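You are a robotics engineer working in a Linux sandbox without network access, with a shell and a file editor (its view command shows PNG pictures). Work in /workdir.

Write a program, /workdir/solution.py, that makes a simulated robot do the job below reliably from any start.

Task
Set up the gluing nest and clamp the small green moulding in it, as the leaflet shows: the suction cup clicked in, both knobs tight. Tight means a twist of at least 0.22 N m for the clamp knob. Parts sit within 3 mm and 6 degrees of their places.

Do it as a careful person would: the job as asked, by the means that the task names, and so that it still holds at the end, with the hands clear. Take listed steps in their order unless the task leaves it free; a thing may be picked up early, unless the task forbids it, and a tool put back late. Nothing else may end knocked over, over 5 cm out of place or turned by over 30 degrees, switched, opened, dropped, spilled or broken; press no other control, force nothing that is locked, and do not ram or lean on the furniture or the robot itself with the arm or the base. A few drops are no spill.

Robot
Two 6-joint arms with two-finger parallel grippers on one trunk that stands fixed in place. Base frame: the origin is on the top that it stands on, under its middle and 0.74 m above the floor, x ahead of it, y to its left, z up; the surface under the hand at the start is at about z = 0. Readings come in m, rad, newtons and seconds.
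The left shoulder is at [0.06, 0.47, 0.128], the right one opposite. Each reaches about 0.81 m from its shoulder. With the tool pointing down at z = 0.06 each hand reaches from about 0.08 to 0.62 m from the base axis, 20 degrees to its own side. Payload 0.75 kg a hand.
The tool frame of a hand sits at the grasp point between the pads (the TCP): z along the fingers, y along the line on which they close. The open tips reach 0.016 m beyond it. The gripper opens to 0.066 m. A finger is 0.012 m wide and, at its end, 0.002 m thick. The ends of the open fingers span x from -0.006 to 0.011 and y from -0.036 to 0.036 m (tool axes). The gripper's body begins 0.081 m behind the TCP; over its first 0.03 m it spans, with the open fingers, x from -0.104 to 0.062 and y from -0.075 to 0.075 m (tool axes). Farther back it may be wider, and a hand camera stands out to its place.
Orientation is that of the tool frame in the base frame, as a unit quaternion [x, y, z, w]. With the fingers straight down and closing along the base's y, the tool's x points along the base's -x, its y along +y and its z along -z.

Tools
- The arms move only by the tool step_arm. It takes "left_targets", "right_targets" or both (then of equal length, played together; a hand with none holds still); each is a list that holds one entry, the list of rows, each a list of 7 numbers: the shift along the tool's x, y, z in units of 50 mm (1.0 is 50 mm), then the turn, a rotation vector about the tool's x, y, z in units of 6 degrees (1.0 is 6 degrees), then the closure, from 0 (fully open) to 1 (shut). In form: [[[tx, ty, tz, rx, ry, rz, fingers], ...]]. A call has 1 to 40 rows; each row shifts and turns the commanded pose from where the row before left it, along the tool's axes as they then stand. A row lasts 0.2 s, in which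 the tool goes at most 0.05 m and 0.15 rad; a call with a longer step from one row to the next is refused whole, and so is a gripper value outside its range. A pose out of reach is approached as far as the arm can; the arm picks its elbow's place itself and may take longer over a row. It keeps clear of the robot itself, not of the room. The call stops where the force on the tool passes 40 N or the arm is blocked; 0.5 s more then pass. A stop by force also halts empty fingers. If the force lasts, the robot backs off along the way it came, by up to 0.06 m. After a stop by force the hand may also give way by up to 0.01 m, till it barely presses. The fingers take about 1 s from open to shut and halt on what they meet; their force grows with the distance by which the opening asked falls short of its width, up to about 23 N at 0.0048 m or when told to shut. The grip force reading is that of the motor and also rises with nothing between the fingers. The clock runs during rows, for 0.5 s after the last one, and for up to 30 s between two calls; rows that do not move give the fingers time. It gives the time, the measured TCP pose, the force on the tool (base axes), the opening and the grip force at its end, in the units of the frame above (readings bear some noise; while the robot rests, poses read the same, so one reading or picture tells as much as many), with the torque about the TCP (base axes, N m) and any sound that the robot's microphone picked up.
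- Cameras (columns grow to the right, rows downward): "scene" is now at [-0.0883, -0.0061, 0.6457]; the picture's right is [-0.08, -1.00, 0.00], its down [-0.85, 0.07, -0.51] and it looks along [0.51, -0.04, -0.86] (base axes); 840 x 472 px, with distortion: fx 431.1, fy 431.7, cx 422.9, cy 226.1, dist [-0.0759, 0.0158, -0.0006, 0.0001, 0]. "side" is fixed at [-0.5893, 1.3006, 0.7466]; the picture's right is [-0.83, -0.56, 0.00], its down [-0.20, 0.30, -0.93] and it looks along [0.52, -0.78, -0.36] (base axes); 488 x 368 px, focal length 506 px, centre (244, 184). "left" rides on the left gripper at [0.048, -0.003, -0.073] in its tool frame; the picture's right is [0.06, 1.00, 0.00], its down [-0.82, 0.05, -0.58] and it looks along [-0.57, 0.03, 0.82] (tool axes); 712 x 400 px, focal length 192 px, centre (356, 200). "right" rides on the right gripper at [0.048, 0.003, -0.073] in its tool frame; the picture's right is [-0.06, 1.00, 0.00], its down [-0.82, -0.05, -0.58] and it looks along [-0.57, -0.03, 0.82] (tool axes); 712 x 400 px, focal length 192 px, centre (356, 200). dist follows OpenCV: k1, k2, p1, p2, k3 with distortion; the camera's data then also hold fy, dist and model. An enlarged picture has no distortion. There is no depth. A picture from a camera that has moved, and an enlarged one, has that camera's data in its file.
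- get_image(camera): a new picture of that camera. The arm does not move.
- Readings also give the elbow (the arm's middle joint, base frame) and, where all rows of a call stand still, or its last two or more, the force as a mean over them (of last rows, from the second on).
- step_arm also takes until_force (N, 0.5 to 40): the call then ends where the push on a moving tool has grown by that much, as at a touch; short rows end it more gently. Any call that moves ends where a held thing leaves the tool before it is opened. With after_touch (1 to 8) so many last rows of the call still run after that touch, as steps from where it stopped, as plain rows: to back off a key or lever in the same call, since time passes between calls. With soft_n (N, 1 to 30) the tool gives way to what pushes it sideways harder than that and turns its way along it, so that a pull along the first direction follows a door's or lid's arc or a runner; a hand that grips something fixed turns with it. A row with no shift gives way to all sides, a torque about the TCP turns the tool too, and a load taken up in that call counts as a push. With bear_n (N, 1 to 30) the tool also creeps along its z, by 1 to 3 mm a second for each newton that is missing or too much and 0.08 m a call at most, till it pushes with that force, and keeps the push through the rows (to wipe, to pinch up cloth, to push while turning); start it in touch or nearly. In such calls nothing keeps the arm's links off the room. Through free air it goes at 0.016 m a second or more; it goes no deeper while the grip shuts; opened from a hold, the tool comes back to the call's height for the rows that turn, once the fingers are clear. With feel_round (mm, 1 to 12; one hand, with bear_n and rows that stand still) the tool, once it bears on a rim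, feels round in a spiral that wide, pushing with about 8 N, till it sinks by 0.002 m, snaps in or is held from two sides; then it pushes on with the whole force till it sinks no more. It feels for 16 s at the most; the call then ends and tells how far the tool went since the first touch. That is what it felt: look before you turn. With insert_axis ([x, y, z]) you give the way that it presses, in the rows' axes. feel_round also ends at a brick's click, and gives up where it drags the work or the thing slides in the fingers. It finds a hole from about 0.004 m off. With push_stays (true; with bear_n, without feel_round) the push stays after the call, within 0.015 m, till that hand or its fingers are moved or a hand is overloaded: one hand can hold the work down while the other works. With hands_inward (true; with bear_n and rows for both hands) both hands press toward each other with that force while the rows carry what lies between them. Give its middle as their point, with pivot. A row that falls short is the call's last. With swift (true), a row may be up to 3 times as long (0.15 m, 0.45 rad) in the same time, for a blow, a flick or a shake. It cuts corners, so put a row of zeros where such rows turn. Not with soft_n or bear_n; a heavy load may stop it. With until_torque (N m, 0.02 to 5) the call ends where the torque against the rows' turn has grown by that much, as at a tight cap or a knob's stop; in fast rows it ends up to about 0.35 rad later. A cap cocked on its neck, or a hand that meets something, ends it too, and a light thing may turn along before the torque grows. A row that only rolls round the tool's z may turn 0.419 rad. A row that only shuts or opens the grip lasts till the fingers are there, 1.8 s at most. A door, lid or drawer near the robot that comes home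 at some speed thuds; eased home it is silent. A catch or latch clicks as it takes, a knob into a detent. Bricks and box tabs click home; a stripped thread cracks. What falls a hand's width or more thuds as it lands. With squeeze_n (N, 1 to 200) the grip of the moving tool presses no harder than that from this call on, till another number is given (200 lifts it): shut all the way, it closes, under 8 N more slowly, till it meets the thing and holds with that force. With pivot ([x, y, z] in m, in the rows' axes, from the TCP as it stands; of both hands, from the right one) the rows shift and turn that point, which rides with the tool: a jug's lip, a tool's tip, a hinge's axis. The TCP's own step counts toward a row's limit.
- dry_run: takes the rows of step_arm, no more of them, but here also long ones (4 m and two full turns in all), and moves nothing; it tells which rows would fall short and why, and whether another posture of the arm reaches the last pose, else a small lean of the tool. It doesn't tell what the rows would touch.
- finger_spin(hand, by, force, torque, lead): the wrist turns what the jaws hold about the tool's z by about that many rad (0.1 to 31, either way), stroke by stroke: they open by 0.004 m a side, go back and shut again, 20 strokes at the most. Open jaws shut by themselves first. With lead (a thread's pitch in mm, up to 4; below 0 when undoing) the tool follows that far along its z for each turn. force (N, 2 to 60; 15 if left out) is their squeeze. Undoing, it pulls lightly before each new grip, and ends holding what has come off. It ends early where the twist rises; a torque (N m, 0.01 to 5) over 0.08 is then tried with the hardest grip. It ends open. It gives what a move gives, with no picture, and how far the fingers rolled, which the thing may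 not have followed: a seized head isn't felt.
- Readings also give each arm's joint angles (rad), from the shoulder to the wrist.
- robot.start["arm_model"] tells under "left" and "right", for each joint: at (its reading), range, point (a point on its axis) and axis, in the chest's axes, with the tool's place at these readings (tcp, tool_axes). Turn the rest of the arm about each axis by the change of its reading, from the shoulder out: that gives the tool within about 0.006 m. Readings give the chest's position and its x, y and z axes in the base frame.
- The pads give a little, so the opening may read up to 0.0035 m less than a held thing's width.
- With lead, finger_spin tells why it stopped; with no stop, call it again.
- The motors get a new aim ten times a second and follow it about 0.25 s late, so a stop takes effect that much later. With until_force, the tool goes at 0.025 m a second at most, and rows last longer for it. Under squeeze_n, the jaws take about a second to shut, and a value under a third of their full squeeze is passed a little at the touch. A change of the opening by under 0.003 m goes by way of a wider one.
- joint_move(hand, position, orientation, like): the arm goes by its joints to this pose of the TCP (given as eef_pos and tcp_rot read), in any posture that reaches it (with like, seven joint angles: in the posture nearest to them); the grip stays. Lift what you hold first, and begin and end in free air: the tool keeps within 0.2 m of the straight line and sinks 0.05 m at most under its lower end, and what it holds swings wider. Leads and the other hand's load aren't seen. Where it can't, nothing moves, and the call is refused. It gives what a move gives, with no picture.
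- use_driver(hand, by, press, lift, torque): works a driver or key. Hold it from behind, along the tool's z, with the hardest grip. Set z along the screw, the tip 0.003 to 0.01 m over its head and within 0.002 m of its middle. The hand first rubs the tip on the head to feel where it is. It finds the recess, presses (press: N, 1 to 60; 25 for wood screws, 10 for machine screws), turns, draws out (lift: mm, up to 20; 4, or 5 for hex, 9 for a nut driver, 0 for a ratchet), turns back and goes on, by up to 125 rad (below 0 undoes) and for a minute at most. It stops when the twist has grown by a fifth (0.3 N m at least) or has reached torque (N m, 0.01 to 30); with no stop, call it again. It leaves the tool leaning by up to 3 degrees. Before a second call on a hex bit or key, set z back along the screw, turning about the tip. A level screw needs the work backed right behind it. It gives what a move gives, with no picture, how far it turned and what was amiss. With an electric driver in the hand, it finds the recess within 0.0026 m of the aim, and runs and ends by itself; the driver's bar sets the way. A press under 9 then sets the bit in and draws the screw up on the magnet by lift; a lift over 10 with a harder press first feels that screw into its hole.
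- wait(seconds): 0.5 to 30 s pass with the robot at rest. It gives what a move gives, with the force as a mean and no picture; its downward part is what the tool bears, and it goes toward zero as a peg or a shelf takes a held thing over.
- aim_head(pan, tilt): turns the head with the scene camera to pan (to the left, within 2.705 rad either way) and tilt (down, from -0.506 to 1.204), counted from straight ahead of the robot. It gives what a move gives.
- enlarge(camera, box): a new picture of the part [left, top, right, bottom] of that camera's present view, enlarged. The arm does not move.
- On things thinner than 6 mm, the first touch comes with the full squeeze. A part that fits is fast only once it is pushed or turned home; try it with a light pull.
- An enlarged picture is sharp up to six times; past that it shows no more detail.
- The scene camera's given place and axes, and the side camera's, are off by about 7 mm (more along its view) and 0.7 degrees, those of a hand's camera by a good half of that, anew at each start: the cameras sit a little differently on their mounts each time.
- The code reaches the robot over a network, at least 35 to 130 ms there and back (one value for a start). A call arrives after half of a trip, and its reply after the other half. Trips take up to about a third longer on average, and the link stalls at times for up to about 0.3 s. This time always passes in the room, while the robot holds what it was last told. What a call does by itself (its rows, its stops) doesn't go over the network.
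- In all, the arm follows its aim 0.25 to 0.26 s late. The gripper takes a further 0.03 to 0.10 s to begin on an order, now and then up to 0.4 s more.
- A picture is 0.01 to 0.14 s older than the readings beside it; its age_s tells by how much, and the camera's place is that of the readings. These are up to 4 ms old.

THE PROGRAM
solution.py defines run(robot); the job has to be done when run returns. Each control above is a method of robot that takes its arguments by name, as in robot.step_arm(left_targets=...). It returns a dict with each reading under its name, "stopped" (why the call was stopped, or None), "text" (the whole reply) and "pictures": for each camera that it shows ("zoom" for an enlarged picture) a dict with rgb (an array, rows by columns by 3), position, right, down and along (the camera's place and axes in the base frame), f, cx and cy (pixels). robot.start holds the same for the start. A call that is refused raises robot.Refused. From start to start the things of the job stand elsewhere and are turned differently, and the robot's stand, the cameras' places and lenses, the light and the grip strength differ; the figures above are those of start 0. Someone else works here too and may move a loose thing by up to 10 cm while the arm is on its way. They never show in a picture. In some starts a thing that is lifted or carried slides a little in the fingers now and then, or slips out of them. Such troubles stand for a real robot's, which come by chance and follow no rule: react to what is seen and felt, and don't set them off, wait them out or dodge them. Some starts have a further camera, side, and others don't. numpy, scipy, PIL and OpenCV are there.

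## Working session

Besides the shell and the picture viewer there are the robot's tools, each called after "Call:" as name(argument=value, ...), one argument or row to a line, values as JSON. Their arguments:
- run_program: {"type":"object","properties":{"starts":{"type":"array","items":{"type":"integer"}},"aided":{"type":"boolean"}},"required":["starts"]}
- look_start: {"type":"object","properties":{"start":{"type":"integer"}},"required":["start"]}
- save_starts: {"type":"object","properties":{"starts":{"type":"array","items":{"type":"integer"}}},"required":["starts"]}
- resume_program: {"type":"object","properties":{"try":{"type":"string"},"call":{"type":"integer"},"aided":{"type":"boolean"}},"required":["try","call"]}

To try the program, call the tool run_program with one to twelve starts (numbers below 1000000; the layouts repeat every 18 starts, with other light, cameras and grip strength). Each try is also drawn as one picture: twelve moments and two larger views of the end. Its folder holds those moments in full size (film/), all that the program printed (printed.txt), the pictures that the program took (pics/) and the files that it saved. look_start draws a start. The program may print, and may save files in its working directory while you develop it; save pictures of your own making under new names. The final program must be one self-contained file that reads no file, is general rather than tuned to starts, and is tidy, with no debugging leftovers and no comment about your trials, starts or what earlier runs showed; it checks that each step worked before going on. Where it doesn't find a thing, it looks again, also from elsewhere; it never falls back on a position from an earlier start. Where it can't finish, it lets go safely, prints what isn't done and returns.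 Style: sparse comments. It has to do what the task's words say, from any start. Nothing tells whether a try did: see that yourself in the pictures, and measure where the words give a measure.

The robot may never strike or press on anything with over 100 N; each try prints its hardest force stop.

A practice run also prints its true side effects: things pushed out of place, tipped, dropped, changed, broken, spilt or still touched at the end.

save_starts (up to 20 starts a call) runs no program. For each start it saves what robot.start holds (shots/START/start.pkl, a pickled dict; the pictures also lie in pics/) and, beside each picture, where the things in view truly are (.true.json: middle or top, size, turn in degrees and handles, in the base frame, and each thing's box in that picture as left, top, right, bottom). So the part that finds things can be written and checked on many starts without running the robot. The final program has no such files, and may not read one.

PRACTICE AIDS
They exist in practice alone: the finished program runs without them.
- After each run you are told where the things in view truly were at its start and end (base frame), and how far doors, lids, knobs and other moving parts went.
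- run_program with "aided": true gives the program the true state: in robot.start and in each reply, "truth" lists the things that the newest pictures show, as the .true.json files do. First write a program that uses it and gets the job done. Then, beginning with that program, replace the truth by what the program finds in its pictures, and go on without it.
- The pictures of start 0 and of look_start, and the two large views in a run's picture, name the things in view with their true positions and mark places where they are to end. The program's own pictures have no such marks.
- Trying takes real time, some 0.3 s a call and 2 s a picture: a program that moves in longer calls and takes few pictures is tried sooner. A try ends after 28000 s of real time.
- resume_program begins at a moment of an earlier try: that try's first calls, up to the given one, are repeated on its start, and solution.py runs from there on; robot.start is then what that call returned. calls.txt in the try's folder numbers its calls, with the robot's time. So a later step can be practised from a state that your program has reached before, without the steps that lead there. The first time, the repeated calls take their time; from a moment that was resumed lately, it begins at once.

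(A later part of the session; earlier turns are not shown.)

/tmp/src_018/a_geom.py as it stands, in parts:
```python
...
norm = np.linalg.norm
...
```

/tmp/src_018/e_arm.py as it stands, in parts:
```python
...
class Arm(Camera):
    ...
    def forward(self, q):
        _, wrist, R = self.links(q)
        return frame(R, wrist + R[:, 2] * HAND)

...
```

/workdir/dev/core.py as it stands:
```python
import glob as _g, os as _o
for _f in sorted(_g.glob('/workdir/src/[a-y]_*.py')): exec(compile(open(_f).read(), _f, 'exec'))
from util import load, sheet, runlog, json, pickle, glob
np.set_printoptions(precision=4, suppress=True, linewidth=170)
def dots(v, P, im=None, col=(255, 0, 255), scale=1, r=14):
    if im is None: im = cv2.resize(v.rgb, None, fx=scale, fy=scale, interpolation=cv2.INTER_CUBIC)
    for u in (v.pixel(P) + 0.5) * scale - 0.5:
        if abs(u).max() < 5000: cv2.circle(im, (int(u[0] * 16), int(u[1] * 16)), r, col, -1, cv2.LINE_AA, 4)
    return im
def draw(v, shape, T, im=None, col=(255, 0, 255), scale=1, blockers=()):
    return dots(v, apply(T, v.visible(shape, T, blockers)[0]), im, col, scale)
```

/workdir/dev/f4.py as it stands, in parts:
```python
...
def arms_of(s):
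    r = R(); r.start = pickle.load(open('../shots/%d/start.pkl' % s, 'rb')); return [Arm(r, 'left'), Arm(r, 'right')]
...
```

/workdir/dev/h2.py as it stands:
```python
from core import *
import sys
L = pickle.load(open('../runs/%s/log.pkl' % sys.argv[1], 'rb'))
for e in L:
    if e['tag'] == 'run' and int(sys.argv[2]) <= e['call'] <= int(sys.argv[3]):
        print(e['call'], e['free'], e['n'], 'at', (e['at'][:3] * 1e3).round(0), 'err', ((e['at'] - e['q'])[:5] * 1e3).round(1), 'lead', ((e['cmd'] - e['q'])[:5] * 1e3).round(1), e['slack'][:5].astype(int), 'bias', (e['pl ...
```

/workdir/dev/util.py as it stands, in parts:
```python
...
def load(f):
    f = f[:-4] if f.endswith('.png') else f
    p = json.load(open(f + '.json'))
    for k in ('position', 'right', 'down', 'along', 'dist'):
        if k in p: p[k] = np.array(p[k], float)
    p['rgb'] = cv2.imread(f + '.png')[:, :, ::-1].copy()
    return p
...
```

```bash
cd /workdir/runs && awk '$2=="c373",$2=="c412"' 018_start10/say.txt | grep -v TEXT | cut -c1-150; echo; awk '$2=="c473",$2=="c530"' 018_start7/say.txt | cut -c1-150; echo;  awk '$2=="c300",$2=="c372"' 018_start11/say.txt | cut -c1-170
```

```text
 600.5 c373 p117   sight washer 0.96 95 [0.54 0.09] z 71.95 -1.00
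 600.5 c373 p117 PLAN washer right 2.91 from [ 367.43 -183.49   19.85] direct tilt 1.77 open 40.00
 608.5 c375 p118   sight washer 0.93 121 [0.6 0.4] z 18.27 0.85
 616.5 c380 p118   width 22.50 of 24.00 miss [ 0.79 -1.46]
 619.6 c383 p119   in hand 0.94 99 [-0.51 -0.01  0.15 -0.15 -0.65  0.09] w 22.50
 623.3 c385 p120   plate right 0.91 167 moved [-0.01  0.06  0.06]
 623.3 c386 p121   in hand 0.95 100 [-0.15 -0.03  0.36  0.05 -0.25 -0.02] w 22.50
 629.2 c390 p121   lower [ 0.62  0.09 -1.22] ang [-0.21  0.04 -0.21] F 2.20
 630.6 c391 p121   lower [0.61 0.3  0.08] ang [-0.01  0.27 -0.1 ] F 2.30
 632.0 c392 p121   lower [0.39 0.7  4.57] ang [ 0.5   0.43 -0.27] F 13.60
 632.0 c392 p121   BLOCKED
 634.8 c394 p122   in hand 0.96 101 [ 0.03  0.03 -0.05 -0.16  0.07  0.09] w 22.50
 642.6 c396 p123   plate right 0.76 113 moved [ 0.    0.   -0.02]
 642.6 c397 p124   in hand 0.97 102 [ 0.03 -0.01 -0.06  0.17  0.08 -0.09] w 22.50
 648.7 c401 p124   lower [-0.3  -0.36  0.72] ang [ 0.   -0.18  0.34] F 1.00
 650.3 c402 p124   lower [-0.12 -0.31  0.12] ang [ 0.02 -0.21  0.38] F 4.50
 651.6 c403 p124   lower [ 0.15 -0.15  1.36] ang [-0.06 -0.29  0.24] F 0.20
 651.6 c404 p125   in hand 0.95 76 [ 0.02  0.02 -0.01 -0.02  0.12  0.01] w 22.50
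 651.6 c404 p125   placed 0.41 0.32
 657.2 c408 p126   sight washer 0.93 94 [0.15 0.33] z 66.90 1.00
 657.2 c408 p126 PLAN knob right 0.19 from [  85.13 -225.26   13.57] [360.   0.   0.] tilt 9.59 open 51.00
 665.3 c410 p127   sight knob 0.85 141 [1.95 0.65] z 0.41 1.00
 673.1 c415 p127   width 35.00 of 35.00 miss [ 1.05 -0.12]
 676.3 c418 p128   in hand 0.90 137 [-0.13 -0.01  0.47  0.02  0.03 -0.  ] w 35.00
 681.0 c420 p129   in hand 0.89 135 [ 0.06 -0.01 -0.07  0.08 -0.06 -0.01] w 35.00
 691.5 c427 p129 PLAN knob left 0.20 from [360.     0.    11.75] direct tilt 0.00 open 51.00
 701.6 c430 p130   sight knob 0.80 134 [2.01 0.17] z 0.48 1.00
 709.0 c434 p130   width 35.00 of 35.00 miss [ 1.27 -0.64]
 712.6 c437 p131   in hand 0.83 130 [-0.14 -0.09  0.23 -0.13 -0.02 -0.  ] w 35.00
 716.5 c439 p132   plate left 0.89 203 moved [-0.    0.02 -0.  ]
 716.5 c440 p133   in hand 0.79 124 [ 0.07  0.03 -0.01 -0.06  0.17 -0.  ] w 35.00
 721.1 c443 p133   lower [-0.16  0.32 -0.42] ang [ 0.11  0.07 -0.16] F 5.40
 721.1 c444 p134   in hand 0.79 124 [-0.12 -0.01  0.2   0.01 -0.19  0.  ] w 35.00
 721.1 c444 p134   placed 0.64 0.07
 723.4 c445 p134   stroke 2.80 0.03 w 35.00 False
 727.7 c447 p134   regrip 2.26 -1.22 0.01
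 734.2 c450 p134   stroke 5.38 -0.01 w 34.30 False
 738.6 c452 p134   regrip 1.81 0.48 -0.02
 744.1 c455 p134   stroke 5.37 0.03 w 33.80 False
 748.5 c457 p134   regrip 0.74 0.59 0.02
 753.4 c459 p134   stroke 5.38 -0.03 w 34.50 False
 757.8 c461 p134   regrip 0.99 1.03 -0.01
 763.5 c463 p134   stroke 5.39 0.01 w 35.00 False
 768.0 c465 p134   regrip 1.01 1.66 0.00
 773.3 c467 p134   stroke 5.37 0.01 w 34.30 False
 777.8 c469 p134   regrip 2.08 2.14 -0.03
 784.1 c472 p134   stroke 5.39 0.02 w 34.00 False
 788.4 c474 p134   regrip 2.03 -1.28 0.01
 793.8 c477 p134   stroke 2.89 -0.14 w 34.00 True
 796.0 c479 p134   regrip 0.74 -1.44 0.00
 796.0 c480 p135   knob 0.83 132 [-0.29  0.05 -0.12] 1.00
 798.9 c482 p135   tighten -0.81 0.22 of 0.39 w 34.80
 800.2 c483 p135   tighten -0.65 0.21 of 0.39 w 34.00
 801.6 c484 p135   tighten -0.49 0.34 of 0.39 w 33.80
 803.0 c485 p135   tighten -0.44 0.37 of 0.39 w 33.80
 804.4 c486 p135   tighten -0.39 0.42 of 0.39 w 34.00
 809.2 c490 p136   sight knob 0.79 130 [0.64 0.22] z 72.46 1.00
 809.2 c490 p136 PLAN knob right 1.57 from [  81.64 -321.61   13.62] direct tilt 0.48 open 51.00
 817.4 c493 p137   sight knob 0.82 136 [1.5 0.5] z 1.13 1.00
 825.4 c498 p137   width 35.00 of 35.00 miss [ 1.13 -0.21]
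 828.8 c501 p138   in hand 0.86 134 [ 0.05  0.03  0.94 -0.08 -0.3   0.  ] w 35.00
 832.5 c503 p139   plate right 0.86 166 moved [ 0.   -0.01 -0.01]
 832.5 c504 p140   in hand 0.88 137 [-0.01 -0.01  0.03 -0.    0.08 -0.  ] w 35.00
 838.8 c508 p140   lower [-0.13 -0.41  1.36] ang [ 0.02 -0.14  0.21] F 2.50
 838.8 c509 p141   in hand 0.85 133 [ 0.03  0.   -0.04  0.02  0.08 -0.  ] w 35.00
 838.8 c509 p141   placed 1.47 0.08
 840.8 c510 p141   stroke 2.08 0.06 w 35.00 False
 845.7 c512 p141   regrip 2.07 -0.96 -0.03
 851.9 c515 p141   stroke 5.38 0.02 w 34.50 False
 856.8 c517 p141   regrip 1.14 -0.05 -0.02
 862.7 c519 p141   stroke 5.37 0.02 w 33.80 False
 867.3 c521 p141   regrip 1.30 0.26 -0.03
 871.9 c523 p141   stroke 5.38 0.04 w 34.00 False
 876.3 c525 p141   regrip 2.39 1.63 0.04
 882.2 c528 p141   stroke 5.38 0.01 w 34.80 False
 886.6 c530 p141   regrip 0.31 0.12 0.03
 891.3 c532 p141   stroke 5.37 0.05 w 34.80 False
 895.7 c534 p141   regrip 1.50 0.40 0.00
 901.3 c536 p141   stroke 5.37 0.05 w 34.00 False
 905.6 c538 p141   regrip 1.36 0.81 0.01
 910.4 c540 p141   stroke 5.38 0.07 w 34.00 False
 914.8 c542 p141   regrip 1.21 1.56 0.01
 917.0 c544 p141   stroke 0.35 -0.15 w 34.00 True
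 919.4 c546 p141   regrip 1.61 1.85 -0.03
 920.4 c548 p142   knob 0.82 131 [ 0.24 -0.34  0.11] 1.00
 923.0 c550 p142   tighten -0.86 0.19 of 0.41 w 35.00
 924.4 c551 p142   tighten -0.67 0.30 of 0.41 w 35.00
 925.8 c552 p142   tighten -0.55 0.19 of 0.41 w 34.80
 927.2 c553 p142   tighten -0.36 0.29 of 0.41 w 34.00
 928.6 c554 p142   tighten -0.25 0.42 of 0.41 w 34.00
 934.0 c558 p143   sight knob 0.76 125 [0.59 0.13] z 72.38 1.00

 831.6 c473 p138   sight knob 0.75 124 [0.67 0.17] z 72.61 1.00
 831.6 c473 p138 PLAN knob right 0.55 from [ 150.6  -336.7    13.15] direct tilt 0.45 open 51.00
 839.3 c476 p139   sight knob 0.81 134 [0.88 0.4 ] z 0.93 1.00
 847.5 c481 p139   width 34.80 of 35.00 miss [ 0.75 -0.89]
 850.8 c484 p140   in hand 0.85 129 [-0.15 -0.05  1.15  0.18 -0.08  0.  ] w 34.80
 855.3 c486 p141   plate right 0.91 212 moved [-0.    0.04 -0.04]
 855.3 c487 p142   in hand 0.81 123 [ 0.12  0.03 -0.1   0.04  0.23  0.  ] w 34.80
 860.8 c490 p142   lower [0.37 0.77 3.99] ang [ 0.08  0.15 -0.02] F 9.10
 860.8 c491 p143   in hand 0.84 127 [ 0.04  0.   -0.06  0.07  0.06 -0.  ] w 34.80
 860.8 c491 p143   placed 4.13 0.11
 860.8 c491 p143   BLOCKED
 863.3 c493 p144   in hand 0.84 127 [-0.02  0.02  0.04 -0.13  0.09  0.  ] w 34.80
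 867.4 c495 p145   plate right 0.89 115 moved [-0.   -0.02  0.  ]
 867.4 c496 p146   in hand 0.84 127 [ 0.02 -0.02 -0.07  0.1   0.06 -0.  ] w 34.80
 875.0 c501 p146   lower [-0.24  0.23  3.05] ang [ 0.33 -0.59  0.02] F 0.50
 876.4 c502 p146   lower [-0.37  0.59  2.32] ang [ 0.41 -0.66  0.07] F 1.70
 876.4 c503 p147   in hand 0.83 126 [ 0.02  0.02 -0.04 -0.11  0.02  0.  ] w 34.80
 876.4 c503 p147   placed 2.47 0.85
 878.1 c504 p147   stroke 1.40 0.01 w 34.80 False
 882.6 c506 p147   regrip 0.38 -0.71 -0.03
 887.0 c508 p147   stroke 5.38 -0.01 w 33.80 False
 891.5 c510 p147   regrip 0.52 1.11 -0.02
 897.1 c512 p147   stroke 5.38 0.03 w 33.80 False
 901.5 c514 p147   regrip 0.67 3.10 0.01
 907.9 c517 p147   stroke 5.37 0.03 w 34.60 False
 912.4 c519 p147   regrip 1.47 0.86 -0.01
 916.8 c521 p147   stroke 5.38 0.04 w 34.60 False
 921.2 c523 p147   regrip 1.41 0.25 -0.01
 926.0 c525 p147   stroke 5.37 0.03 w 33.80 False
 930.5 c527 p147   regrip 1.31 0.84 -0.01
 935.3 c529 p147   stroke 5.37 0.06 w 33.80 False
 940.2 c531 p147   regrip 0.91 0.80 0.00
 945.0 c533 p147    TEXT step_arm stopped in row 13 (right hand): the torque grew by the amount asked; the commanded pose is now the measured one
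 945.0 c533 p147   stroke 4.35 -0.12 w 33.80 True
 948.1 c535 p147   regrip 0.77 1.23 0.03
 948.1 c536 p148   knob 0.88 142 [ 0.11  0.16 -0.06] 1.00
 950.8 c538 p148   tighten -0.82 0.21 of 0.40 w 33.80
 952.2 c539 p148   tighten -0.64 0.34 of 0.40 w 33.80
 953.7 c540 p148   tighten -0.58 0.34 of 0.40 w 33.80
 955.1 c541 p148   tighten -0.52 0.41 of 0.40 w 33.80
 960.0 c545 p149   sight knob 0.77 127 [0.43 0.14] z 72.41 1.00
```

```bash
cd /workdir && cat > dev/x5.py <<'E'
import numpy as np
from scipy.spatial.transform import Rotation
def run(robot):
    r = robot.wait(seconds=0.5)
    hand = min(('left', 'right'), key=lambda h: r[h + '_eef_pos'][2])
    R = Rotation.from_quat(r[hand + '_tcp_rot']).as_matrix()
    p0 = np.array(r[hand + '_eef_pos'])
    def show(tag, r): print(tag, np.round((np.array(r[hand + '_eef_pos']) - p0) * 1e3, 1), r[hand + '_contact_force'], r['stopped'] or '')
    show('start', r)
    for rad in (1.5, 2.5, 3.5):
        a = np.arange(9) * np.pi / 4
        P = np.vstack([[0, 0, 0], np.c_[np.cos(a), np.sin(a), 0 * a] * rad * 1e-3, [0, 0, 0], [0, 0, 0]])
        rows = [[*map(float, R.T @ d / 0.05), 0, 0, 0, 1.0] for d in np.diff(P, axis=0)]
        r = robot.step_arm(**{hand + '_targets': [rows]})
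        show(rad, r)
E
cp dev/x5.py solution.py
```

```text
(no output)
```

Call:
resume_program(
  try="018_start11",
  call=124,
  aided=true,
)

```text
start 11: the program ran to its end; ended at 228 s after 4 calls; force stops 0; side effects: ns block1 is still touched; picture: runs/019_start11/film.png
truly, at the start (base frame, m): nest pin middle [0.112, 0.142, 0.028], turned 64.0 degrees; nest pin middle [0.315, 0.247, 0.01], turned -162.0 degrees; nest pin middle [0.372, 0.114, 0.028], turned 27.0 degrees; small green moulding middle [0.252, 0.44, 0.011], turned 125.0 degrees; rest block middle [0.181, -0.367, 0.016], turned 165.0 degrees; brass spacer middle [0.253, -0.124, 0.018], turned 75.0 degrees; clamp strap middle [0.385, -0.003, 0.006], turned 84.0 degrees; clamp washer middle [0.378, -0.145, 0.027], turned -90.0 degrees; rest block middle [0.342, -0.378, 0.016], turned -174.0 degrees; brass spacer middle [0.246, -0.402, 0.018], turned -149.0 degrees; clamp strap middle [0.507, -0.24, 0.006], turned 108.0 degrees; clamp washer middle [0.378, -0.195, 0.027], turned -90.0 degrees; suction cup middle [0.431, 0.294, 0.01], turned 77.0 degrees; clamp knob middle [0.415, -0.366, 0.012], turned -142.0 degrees; clamp knob middle [0.096, -0.019, 0.012], turned -155.0 degrees; leaflet middle [0.528, 0.042, 0.133], turned -89.0 degrees
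truly, at the end (base frame, m): nest pin middle [0.112, 0.142, 0.028], turned 64.0 degrees; nest pin middle [0.315, 0.247, 0.01], turned -162.0 degrees; nest pin middle [0.372, 0.114, 0.028], turned 27.0 degrees; small green moulding middle [0.252, 0.44, 0.011], turned 125.0 degrees; rest block middle [0.181, -0.367, 0.016], turned 165.0 degrees; brass spacer middle [0.253, -0.124, 0.018], turned 75.0 degrees; clamp strap middle [0.385, -0.003, 0.006], turned 84.0 degrees; clamp washer middle [0.378, -0.145, 0.027], turned -90.0 degrees; rest block middle [0.238, 0.098, 0.038], turned -90.0 degrees; brass spacer middle [0.246, -0.402, 0.018], turned -149.0 degrees; clamp strap middle [0.507, -0.24, 0.006], turned 108.0 degrees; clamp washer middle [0.378, -0.195, 0.027], turned -90.0 degrees; suction cup middle [0.238, 0.05, 0.03], turned 65.0 degrees; clamp knob middle [0.415, -0.366, 0.012], turned -142.0 degrees; clamp knob middle [0.096, -0.019, 0.012], turned -155.0 degrees; leaflet middle [0.528, 0.042, 0.133], turned -89.0 degrees
start [0. 0. 0.] [-0.1, -1.7, 13.8] 
1.5 [-0.4 -0.7 -0.2] [-4.0, -9.9, 6.1] 
2.5 [-0.3 -0.9 -0.4] [-3.3, -9.1, 7.4] 
3.5 [-0.2 -1.6 -7.9] [-2.8, -5.3, -0.8]
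```

```bash
cd /workdir && sed -i 's/(1.5, 2.5, 3.5)/(3, 4, 5)/' dev/x5.py && cp dev/x5.py solution.py
```

```text
(no output)
```

Call:
resume_program(
  try="018_start9",
  call=159,
  aided=true,
)

```text
start 9: the program ran to its end; ended at 296 s after 4 calls; force stops 0; side effects: ns block1 is still touched; picture: runs/020_start9/film.png
truly, at the start (base frame, m): nest pin middle [0.615, 0.306, 0.028], turned -50.0 degrees; nest pin middle [0.407, 0.231, 0.028], turned 152.0 degrees; nest pin middle [0.571, 0.415, 0.01], turned 93.0 degrees; small green moulding middle [0.274, 0.341, 0.011], turned 172.0 degrees; rest block middle [0.464, 0.021, 0.016], turned 32.0 degrees; brass spacer middle [0.284, -0.377, 0.018], turned 132.0 degrees; clamp strap middle [0.148, -0.053, 0.006], turned 60.0 degrees; clamp washer middle [0.478, -0.145, 0.027], turned -90.0 degrees; rest block middle [0.355, -0.364, 0.016], turned -118.0 degrees; brass spacer middle [0.286, -0.306, 0.018], turned -1.0 degrees; clamp strap middle [0.159, -0.272, 0.006], turned -5.0 degrees; clamp washer middle [0.478, -0.195, 0.027], turned -90.0 degrees; suction cup middle [0.112, 0.111, 0.022], turned -117.0 degrees; clamp knob middle [0.388, -0.134, 0.012], turned 94.0 degrees; clamp knob middle [0.509, -0.341, 0.012], turned -21.0 degrees; leaflet middle [0.618, 0.049, 0.133], turned -89.0 degrees
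truly, at the end (base frame, m): nest pin middle [0.615, 0.306, 0.028], turned -50.0 degrees; nest pin middle [0.407, 0.231, 0.028], turned 152.0 degrees; nest pin middle [0.571, 0.415, 0.01], turned 93.0 degrees; small green moulding middle [0.274, 0.341, 0.011], turned 172.0 degrees; rest block middle [0.464, 0.021, 0.016], turned 32.0 degrees; brass spacer middle [0.284, -0.377, 0.018], turned 132.0 degrees; clamp strap middle [0.148, -0.053, 0.006], turned 60.0 degrees; clamp washer middle [0.478, -0.145, 0.027], turned -90.0 degrees; rest block middle [0.338, 0.098, 0.039], turned 91.0 degrees; brass spacer middle [0.286, -0.306, 0.018], turned -1.0 degrees; clamp strap middle [0.159, -0.272, 0.006], turned -5.0 degrees; clamp washer middle [0.478, -0.195, 0.027], turned -90.0 degrees; suction cup middle [0.338, 0.05, 0.03], turned -13.0 degrees; clamp knob middle [0.388, -0.134, 0.012], turned 94.0 degrees; clamp knob middle [0.509, -0.341, 0.012], turned -21.0 degrees; leaflet middle [0.618, 0.049, 0.133], turned -89.0 degrees
start [0. 0. 0.] [2.1, -1.1, 11.1] 
3 [-0.2 -1.2 -6.6] [0.0, -1.2, 1.6] 
4 [-0.1 -1.5 -7.3] [-0.6, -2.1, 0.1] 
5 [ 0.2 -1.4 -7.4] [-0.6, -0.7, 0.3]
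```

Call:
resume_program(
  try="018_start10",
  call=69,
  aided=true,
)

```text
start 10: the program ran to its end; ended at 110 s after 4 calls; force stops 0; side effects: ns cup is still touched; picture: runs/021_start10/film.png
truly, at the start (base frame, m): nest pin middle [0.355, 0.058, 0.028], turned -108.0 degrees; nest pin middle [0.45, 0.22, 0.028], turned -174.0 degrees; nest pin middle [0.464, 0.366, 0.028], turned -58.0 degrees; small green moulding middle [0.208, 0.285, 0.011], turned 119.0 degrees; rest block middle [0.354, -0.38, 0.016], turned -134.0 degrees; brass spacer middle [0.223, -0.212, 0.018], turned -110.0 degrees; clamp strap middle [0.305, -0.286, 0.006], turned 179.0 degrees; clamp washer middle [0.384, -0.179, 0.02], turned -95.0 degrees; rest block middle [0.204, -0.35, 0.016], turned 83.0 degrees; brass spacer middle [0.385, -0.471, 0.018], turned -179.0 degrees; clamp strap middle [0.36, -0.03, 0.006], turned -86.0 degrees; clamp washer middle [0.378, -0.245, 0.027], turned -90.0 degrees; suction cup middle [0.335, -0.102, 0.022], turned -134.0 degrees; clamp knob middle [0.103, -0.224, 0.012], turned 27.0 degrees; clamp knob middle [0.101, -0.321, 0.012], turned 45.0 degrees; leaflet middle [0.525, -0.041, 0.133], turned -92.0 degrees
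truly, at the end (base frame, m): nest pin middle [0.355, 0.058, 0.028], turned -108.0 degrees; nest pin middle [0.45, 0.22, 0.028], turned -174.0 degrees; nest pin middle [0.464, 0.366, 0.028], turned -58.0 degrees; small green moulding middle [0.208, 0.285, 0.011], turned 119.0 degrees; rest block middle [0.354, -0.38, 0.016], turned -134.0 degrees; brass spacer middle [0.223, -0.212, 0.018], turned -110.0 degrees; clamp strap middle [0.305, -0.286, 0.006], turned 179.0 degrees; clamp washer middle [0.384, -0.179, 0.02], turned -95.0 degrees; rest block middle [0.204, -0.35, 0.016], turned 83.0 degrees; brass spacer middle [0.385, -0.471, 0.018], turned -179.0 degrees; clamp strap middle [0.36, -0.03, 0.006], turned -86.0 degrees; clamp washer middle [0.378, -0.245, 0.027], turned -90.0 degrees; suction cup middle [0.238, 0.0, 0.03], turned -105.0 degrees; clamp knob middle [0.103, -0.224, 0.012], turned 27.0 degrees; clamp knob middle [0.101, -0.321, 0.012], turned 45.0 degrees; leaflet middle [0.525, -0.041, 0.133], turned -92.0 degrees
start [0. 0. 0.] [-0.7, 0.6, 7.5] 
3 [-0.2 -1.4 -9.7] [-0.5, 0.7, -3.0] 
4 [-0.1 -1.4 -9.8] [-0.4, -0.7, -1.8] 
5 [-0.1 -1.4 -9.8] [-0.5, 1.0, -3.5]
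```

Call:
resume_program(
  try="018_start6",
  call=81,
  aided=true,
)

```text
start 6: the program ran to its end; ended at 161 s after 4 calls; force stops 0; side effects: ns cup is still touched; picture: runs/022_start6/film.png
truly, at the start (base frame, m): nest pin middle [0.246, 0.414, 0.028], turned -116.0 degrees; nest pin middle [0.409, 0.336, 0.028], turned -3.0 degrees; nest pin middle [0.38, 0.056, 0.028], turned -122.0 degrees; small green moulding middle [0.159, 0.248, 0.011], turned 13.0 degrees; rest block middle [0.199, -0.547, 0.016], turned 114.0 degrees; brass spacer middle [0.422, -0.417, 0.018], turned -155.0 degrees; clamp strap middle [0.18, -0.229, 0.006], turned -175.0 degrees; clamp washer middle [0.386, -0.227, 0.015], turned -97.0 degrees; rest block middle [0.315, -0.267, 0.016], turned 17.0 degrees; brass spacer middle [0.386, -0.467, 0.018], turned -165.0 degrees; clamp strap middle [0.179, -0.308, 0.006], turned -16.0 degrees; clamp washer middle [0.37, -0.271, 0.015], turned -87.0 degrees; suction cup middle [0.433, 0.206, 0.01], turned -113.0 degrees; clamp knob middle [0.263, -0.348, 0.012], turned 124.0 degrees; clamp knob middle [0.341, -0.4, 0.012], turned 130.0 degrees; leaflet middle [0.527, -0.042, 0.133], turned -91.0 degrees
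truly, at the end (base frame, m): nest pin middle [0.246, 0.414, 0.028], turned -116.0 degrees; nest pin middle [0.409, 0.336, 0.028], turned -3.0 degrees; nest pin middle [0.38, 0.056, 0.028], turned -122.0 degrees; small green moulding middle [0.159, 0.248, 0.011], turned 13.0 degrees; rest block middle [0.199, -0.547, 0.016], turned 114.0 degrees; brass spacer middle [0.422, -0.417, 0.018], turned -155.0 degrees; clamp strap middle [0.18, -0.229, 0.006], turned -175.0 degrees; clamp washer middle [0.386, -0.227, 0.015], turned -97.0 degrees; rest block middle [0.315, -0.267, 0.016], turned 17.0 degrees; brass spacer middle [0.386, -0.467, 0.018], turned -165.0 degrees; clamp strap middle [0.179, -0.308, 0.006], turned -16.0 degrees; clamp washer middle [0.37, -0.271, 0.015], turned -87.0 degrees; suction cup middle [0.241, -0.055, 0.042], turned -176.0 degrees; clamp knob middle [0.263, -0.348, 0.012], turned 124.0 degrees; clamp knob middle [0.341, -0.4, 0.012], turned 130.0 degrees; leaflet middle [0.527, -0.042, 0.133], turned -91.0 degrees
start [0. 0. 0.] [-0.8, -0.6, 9.3] 
3 [ 0.8 -0.3  0.2] [0.1, -0.9, 7.9] 
4 [ 1.4 -1.2  0. ] [-0.8, -0.5, 8.7] 
5 [ 1.5 -1.7 -0.4] [-0.6, -3.2, 8.2]
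```

```bash
cd /workdir/dev; python3 h2.py 018_start6 74 98; python3 - <<'E'
import pickle
L = pickle.load(open('../runs/018_start6/log.pkl','rb'))
for e in L:
    if e['tag']=='sink' and 74<=e['call']<=98: print(e['call'], round(e['off']*1e3,2), round(e['height']*1e3,2))
E
python3 h2.py 018_start11 77 100
```

```text
75 True 22 at [-1447.   478.  1568.] err [ 0.5  2.3 -4.3  8.4 -3.4] lead [  2.   -1.7 -17.6   6.4  -5.3] [ 1  1 -1  1 -1] bias [-1.   3.1 -3.8]
78 True 2 at [-1452.   507.  1552.] err [ 3.4 -0.9 -1.3 -0.4 -3.2] lead [  0.2  -3.8 -17.2   2.7  -0.1] [-1  1 -1  1  1] bias [-0.7  4.5 -6.4]
79 True 1 at [-1452.   513.  1553.] err [ 4.1 -3.5  5.3 -1.1 -7.6] lead [  7.9  -7.  -11.9   1.7 -13.5] [ 1  1 -1  1 -1] bias [ 1.3  4.  -7.2]
80 True 1 at [-1452.   517.  1548.] err [-0.1 -1.3  1.2 -0.  -2.9] lead [  6.2  -8.3 -10.7  -1.9 -13.3] [ 1  1 -1 -1 -1] bias [ 3.8  1.9 -7.2]
81 False 8 at [-1452.   531.  1565.] err [-3.4  6.  13.  -0.8 -0.9] lead [  2.8   0.3   8.3   1.4 -13. ] [ 1  1  1  1 -1] bias [ 3.7  1.9 -7.2]
82 True 6 at [-1452.   489.  1552.] err [-1.6 -5.  -6.4 -5.   8.9] lead [ -0.4 -47.6   2.   -6.9   3.7] [-1 -1  1 -1  1] bias [ 3.7  1.9 -7.2]
84 True 34 at [-991.  743. 1113.] err [-4.   4.3  5.8 -4.5  3.1] lead [ 1.2 -7.1  1.1 -9.4 -3.8] [ 1  1  1 -1 -1] bias [ 2.7 -1.2 -7.2]
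87 True 3 at [-990.  753. 1122.] err [ 0.7  0.8  5.9 -3.8  1.4] lead [ -1.4  -8.1   4.7 -11.4  -3.6] [-1  1  1 -1 -1] bias [ 0.3  1.4 -3.7]
88 True 1 at [-991.  756. 1125.] err [ 0.7  3.9 -4.8 -1.6  5.4] lead [ -0.7  -4.5  -2.4 -11.5   1.2] [-1  1  1 -1 -1] bias [ 0.8  1.9 -0.1]
89 True 1 at [-991.  757. 1129.] err [-0.3 -3.5 -1.1  1.4  0.5] lead [-1.  -9.6 -3.5 -9.5  1.7] [-1  1  1 -1 -1] bias [ 0.8  4.2 -3. ]
90 True 3 at [-990.  761. 1118.] err [ 1.4 -0.6  0.6 -1.  -1.7] lead [  4.6 -10.2 -11.8 -11.    4.4] [ 1  1 -1 -1  1] bias [ 0.8  2.1 -3. ]
91 False 9 at [-990.  774. 1139.] err [ -4.5   0.7   9.9  10.8 -13.5] lead [ -0.4  -7.6   9.8   0.2 -15.4] [ 1  1  1 -1 -1] bias [ 1.6  2.1 -2.6]
92 True 6 at [-990.  744. 1112.] err [ 1.2 -2.7 -0.3 -0.7  0.7] lead [  0.3 -51.5 -12.4  -7.3   5.7] [-1 -1 -1  1  1] bias [ 1.6  2.1 -2.6]
94 True 35 at [-1503.   872.   875.] err [  0.9  -1.7  15.7  13.1 -13.1] lead [  0.7 -12.7  15.4   2.1 -14.7] [-1  1  1 -1 -1] bias [ 2.3  0.5 -2.8]
97 True 3 at [-1503.   883.   885.] err [-0.1 -0.1  3.3  7.5 -2. ] lead [  0.6 -12.1  12.4   8.4 -11.5] [-1  1  1  1 -1] bias [ 2.8 -0.5  6.7]
98 True 1 at [-1503.   887.   891.] err [-0.5 -1.   4.1  7.2 -1.2] lead [  0.1 -13.1  15.2  12.6 -11.9] [-1  1  1  1 -1] bias [ 2.8 -0.6  8.6]
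77 2.1 11.83
78 1.62 2.53
79 1.25 -0.07
80 0.43 -0.89
86 4.46 15.53
87 1.76 6.2
88 0.26 2.21
89 0.69 -2.21
90 0.76 1.66
96 3.32 14.36
97 1.44 4.18
98 1.21 -0.37
78 True 17 at [-1396.   199.  2012.] err [-3.3  3.9 -5.3  6.9 -3.6] lead [ 1.8  0.6 -7.8 10.2  0.8] [ 1  1  1  1 -1] bias [ 2.6 -0.3 -5. ]
81 True 2 at [-1395.   218.  2017.] err [ 1.  -4.5  0.5 -0.4 -6.9] lead [-0.8 -5.6 -7.3  7.  -4.7] [-1  1  1  1 -1] bias [ 0.6  2.1 -8.2]
82 True 1 at [-1396.   224.  2019.] err [ 1.3 -0.3  1.3  1.3 -6.3] lead [ 0.5 -4.1 -4.4  8.4 -8.3] [-1  1  1  1 -1] bias [ 1.3 -0.6 -8.2]
83 False 7 at [-1398.   252.  2031.] err [  0.4   7.5   6.1 -10.3  -5. ] lead [  0.9   3.4   1.2  -2.4 -10.8] [-1  1  1  1 -1] bias [ 1.3 -0.8 -7.4]
84 True 6 at [-1398.   202.  2006.] err [  1.4  -2.8   1.8 -14.6   2.5] lead [  2.3 -38.9 -15.1 -10.7   3.8] [-1 -1 -1 -1  1] bias [ 1.3 -0.8 -7.4]
86 True 34 at [-871.  483. 1569.] err [-0.   6.9 -2.8 -2.3  7.2] lead [ 3.7 -2.8 -6.6 -7.1  3. ] [ 1  1  1 -1 -1] bias [ 1.3 -2.5 -6.3]
89 True 2 at [-871.  497. 1574.] err [ 0.1  0.6 -1.7 -0.8  2.6] lead [ 3.9 -5.  -7.2 -7.   2.7] [ 1  1  1 -1 -1] bias [ 1.2  1.7 -8. ]
90 True 1 at [-871.  504. 1579.] err [-0.5  1.6  1.1 -1.6  1.9] lead [ 3.4 -3.7 -5.4 -8.3  3.5] [ 1  1  1 -1 -1] bias [ 1.2  2.  -9.1]
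91 False 7 at [-871.  523. 1589.] err [-0.6  7.9  4.5  0.1 -7.7] lead [ 2.8  3.5 -1.3 -7.5 -4.9] [ 1  1  1 -1 -1] bias [ 1.2  3.  -8.4]
92 True 6 at [-870.  485. 1566.] err [-0.1  1.3 -3.8  6.   4.1] lead [  2.7 -39.9 -21.6   2.4  13.8] [ 1 -1 -1  1  1] bias [ 1.2  3.  -8.4]
95 True 39 at [-1452.   587.  1391.] err [-0.7  2.5  2.8  9.4 -3.6] lead [-1.9 -2.3 -5.4  9.3  1.6] [-1  1  1  1 -1] bias [  1.2   3.7 -10.6]
98 True 2 at [-1451.   604.  1392.] err [ 1.4 -4.8  3.   1.6 -4.3] lead [-0.5 -8.2 -3.4  7.2 -1.3] [-1  1  1  1 -1] bias [ 0.9  5.2 -9. ]
99 True 1 at [-1453.   610.  1397.] err [-0.3 -3.1  8.3  2.4 -8.9] lead [-0.7 -9.4  3.7  9.  -8.5] [-1  1  1  1 -1] bias [ 0.9  2.4 -7.2]
100 False 7 at [-1452.   627.  1408.] err [ 1.9  0.8  1.6 -4.8 -3.1] lead [ 1.2 -7.5  2.   3.2 -8. ] [-1  1  1  1 -1] bias [ 0.9  0.5 -2.2]
```

```bash
cd /workdir/dev && cat > i3.py <<'E'
from f4 import *
import glob
arms = {a.name: a for a in arms_of(0)}
E = []; S = []
for d in sorted(glob.glob('../runs/018_start*')):
    L = pickle.load(open(d + '/log.pkl', 'rb'))
    for i, e in enumerate(L):
        if e['tag'] == 'run' and e['free'] and e['n'] > 8:
            a = arms[e['a'][0]]; dd = a.forward(e['q'])[:3, 3] - a.forward(e['at'])[:3, 3]
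            E.append((norm(dd[:2]) * 1e3, dd[2] * 1e3, d[-7:], e['call']))
        if e['tag'] == 'sink' and not any(x['tag'] == 'sink' for x in L[i + 1:i + 4]):
            S.append((e['off'] * 1e3, e['height'] * 1e3, d[-7:], e['call']))
for X in (E, S):
    A = np.array([x[:2] for x in X]); print(len(A), np.percentile(A[:, 0], [50, 90, 99]).round(1), np.percentile(A[:, 1], [1, 10, 50, 90, 99]).round(1))
    print([(round(a, 1), round(b, 1), c, d) for a, b, c, d in sorted(X, key=lambda x: -np.hypot(*x[:2]))[:25]])
E
OMP_NUM_THREADS=1 python3 i3.py | sed 's/np.float64//g'
```

```text
664 [ 1.8 10.7 20.9] [-14.5  -2.4   0.3   2.6  11.3]
[((23.9), (-11.5), '_start6', 519), ((22.4), (-13.9), '_start6', 799), ((24.1), (-9.3), '_start6', 638), ((21.5), (-14.1), '_start6', 716), ((23.4), (-10.7), '_start6', 852), ((21.7), (-12.3), '_start6', 556), ((20.9), (-13.5), '_start6', 597), ((20.8), (-12.9), '_start6', 760), ((20.7), (-12.8), '_start6', 836), ((20.9), (-10.9), '_start6', 677), ((19.4), (-12.6), '_start6', 891), ((20.8), (-9.0), '_start6', 503), ((18.9), (-11.7), '_start6', 550), ((17.6), (-13.2), '_start6', 710), ((18.9), (-10.7), '_start6', 667), ((18.2), (-11.1), '_start6', 628), ((15.6), (-14.4), '_start6', 867), ((12.5), (-17.0), '_start6', 819), ((14.7), (-14.5), '_start6', 487), ((13.8), (-15.2), '_start6', 732), ((13.2), (-15.7), '_start6', 653), ((20.3), (2.3), 'start11', 533), ((16.7), (-11.8), '_start6', 590), ((14.4), (-14.5), '_start6', 533), ((12.6), (15.8), '_start6', 839)]
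392 [0.6 1.  1.8] [-1.8 -1.   0.1  1.5  2. ]
[((11.3), (-3.3), '_start6', 466), ((5.8), (6.4), '_start8', 458), ((1.2), (2.8), '_start1', 122), ((2.4), (1.5), '_start8', 472), ((1.8), (1.9), '_start2', 365), ((1.7), (1.8), '_start8', 195), ((1.7), (1.6), '_start7', 406), ((0.9), (2.0), '_start2', 270), ((0.9), (1.9), '_start9', 376), ((1.1), (-1.8), '_start7', 417), ((0.7), (2.0), '_start1', 131), ((0.9), (1.9), 'start14', 192), ((0.6), (-2.0), 'start12', 183), ((0.5), (2.0), '_start9', 472), ((0.7), (-1.9), 'start10', 220), ((0.6), (1.9), 'start11', 139), ((0.4), (2.0), 'start12', 348), ((0.9), (1.8), 'start10', 442), ((0.9), (1.8), '_start9', 574), ((0.6), (1.9), '_start2', 105), ((1.4), (1.4), 'start10', 423), ((0.8), (1.8), '_start9', 158), ((2.0), (0.2), '_start8', 486), ((0.2), (1.9), 'start12', 132), ((0.8), (1.8), '_start7', 86)]
```

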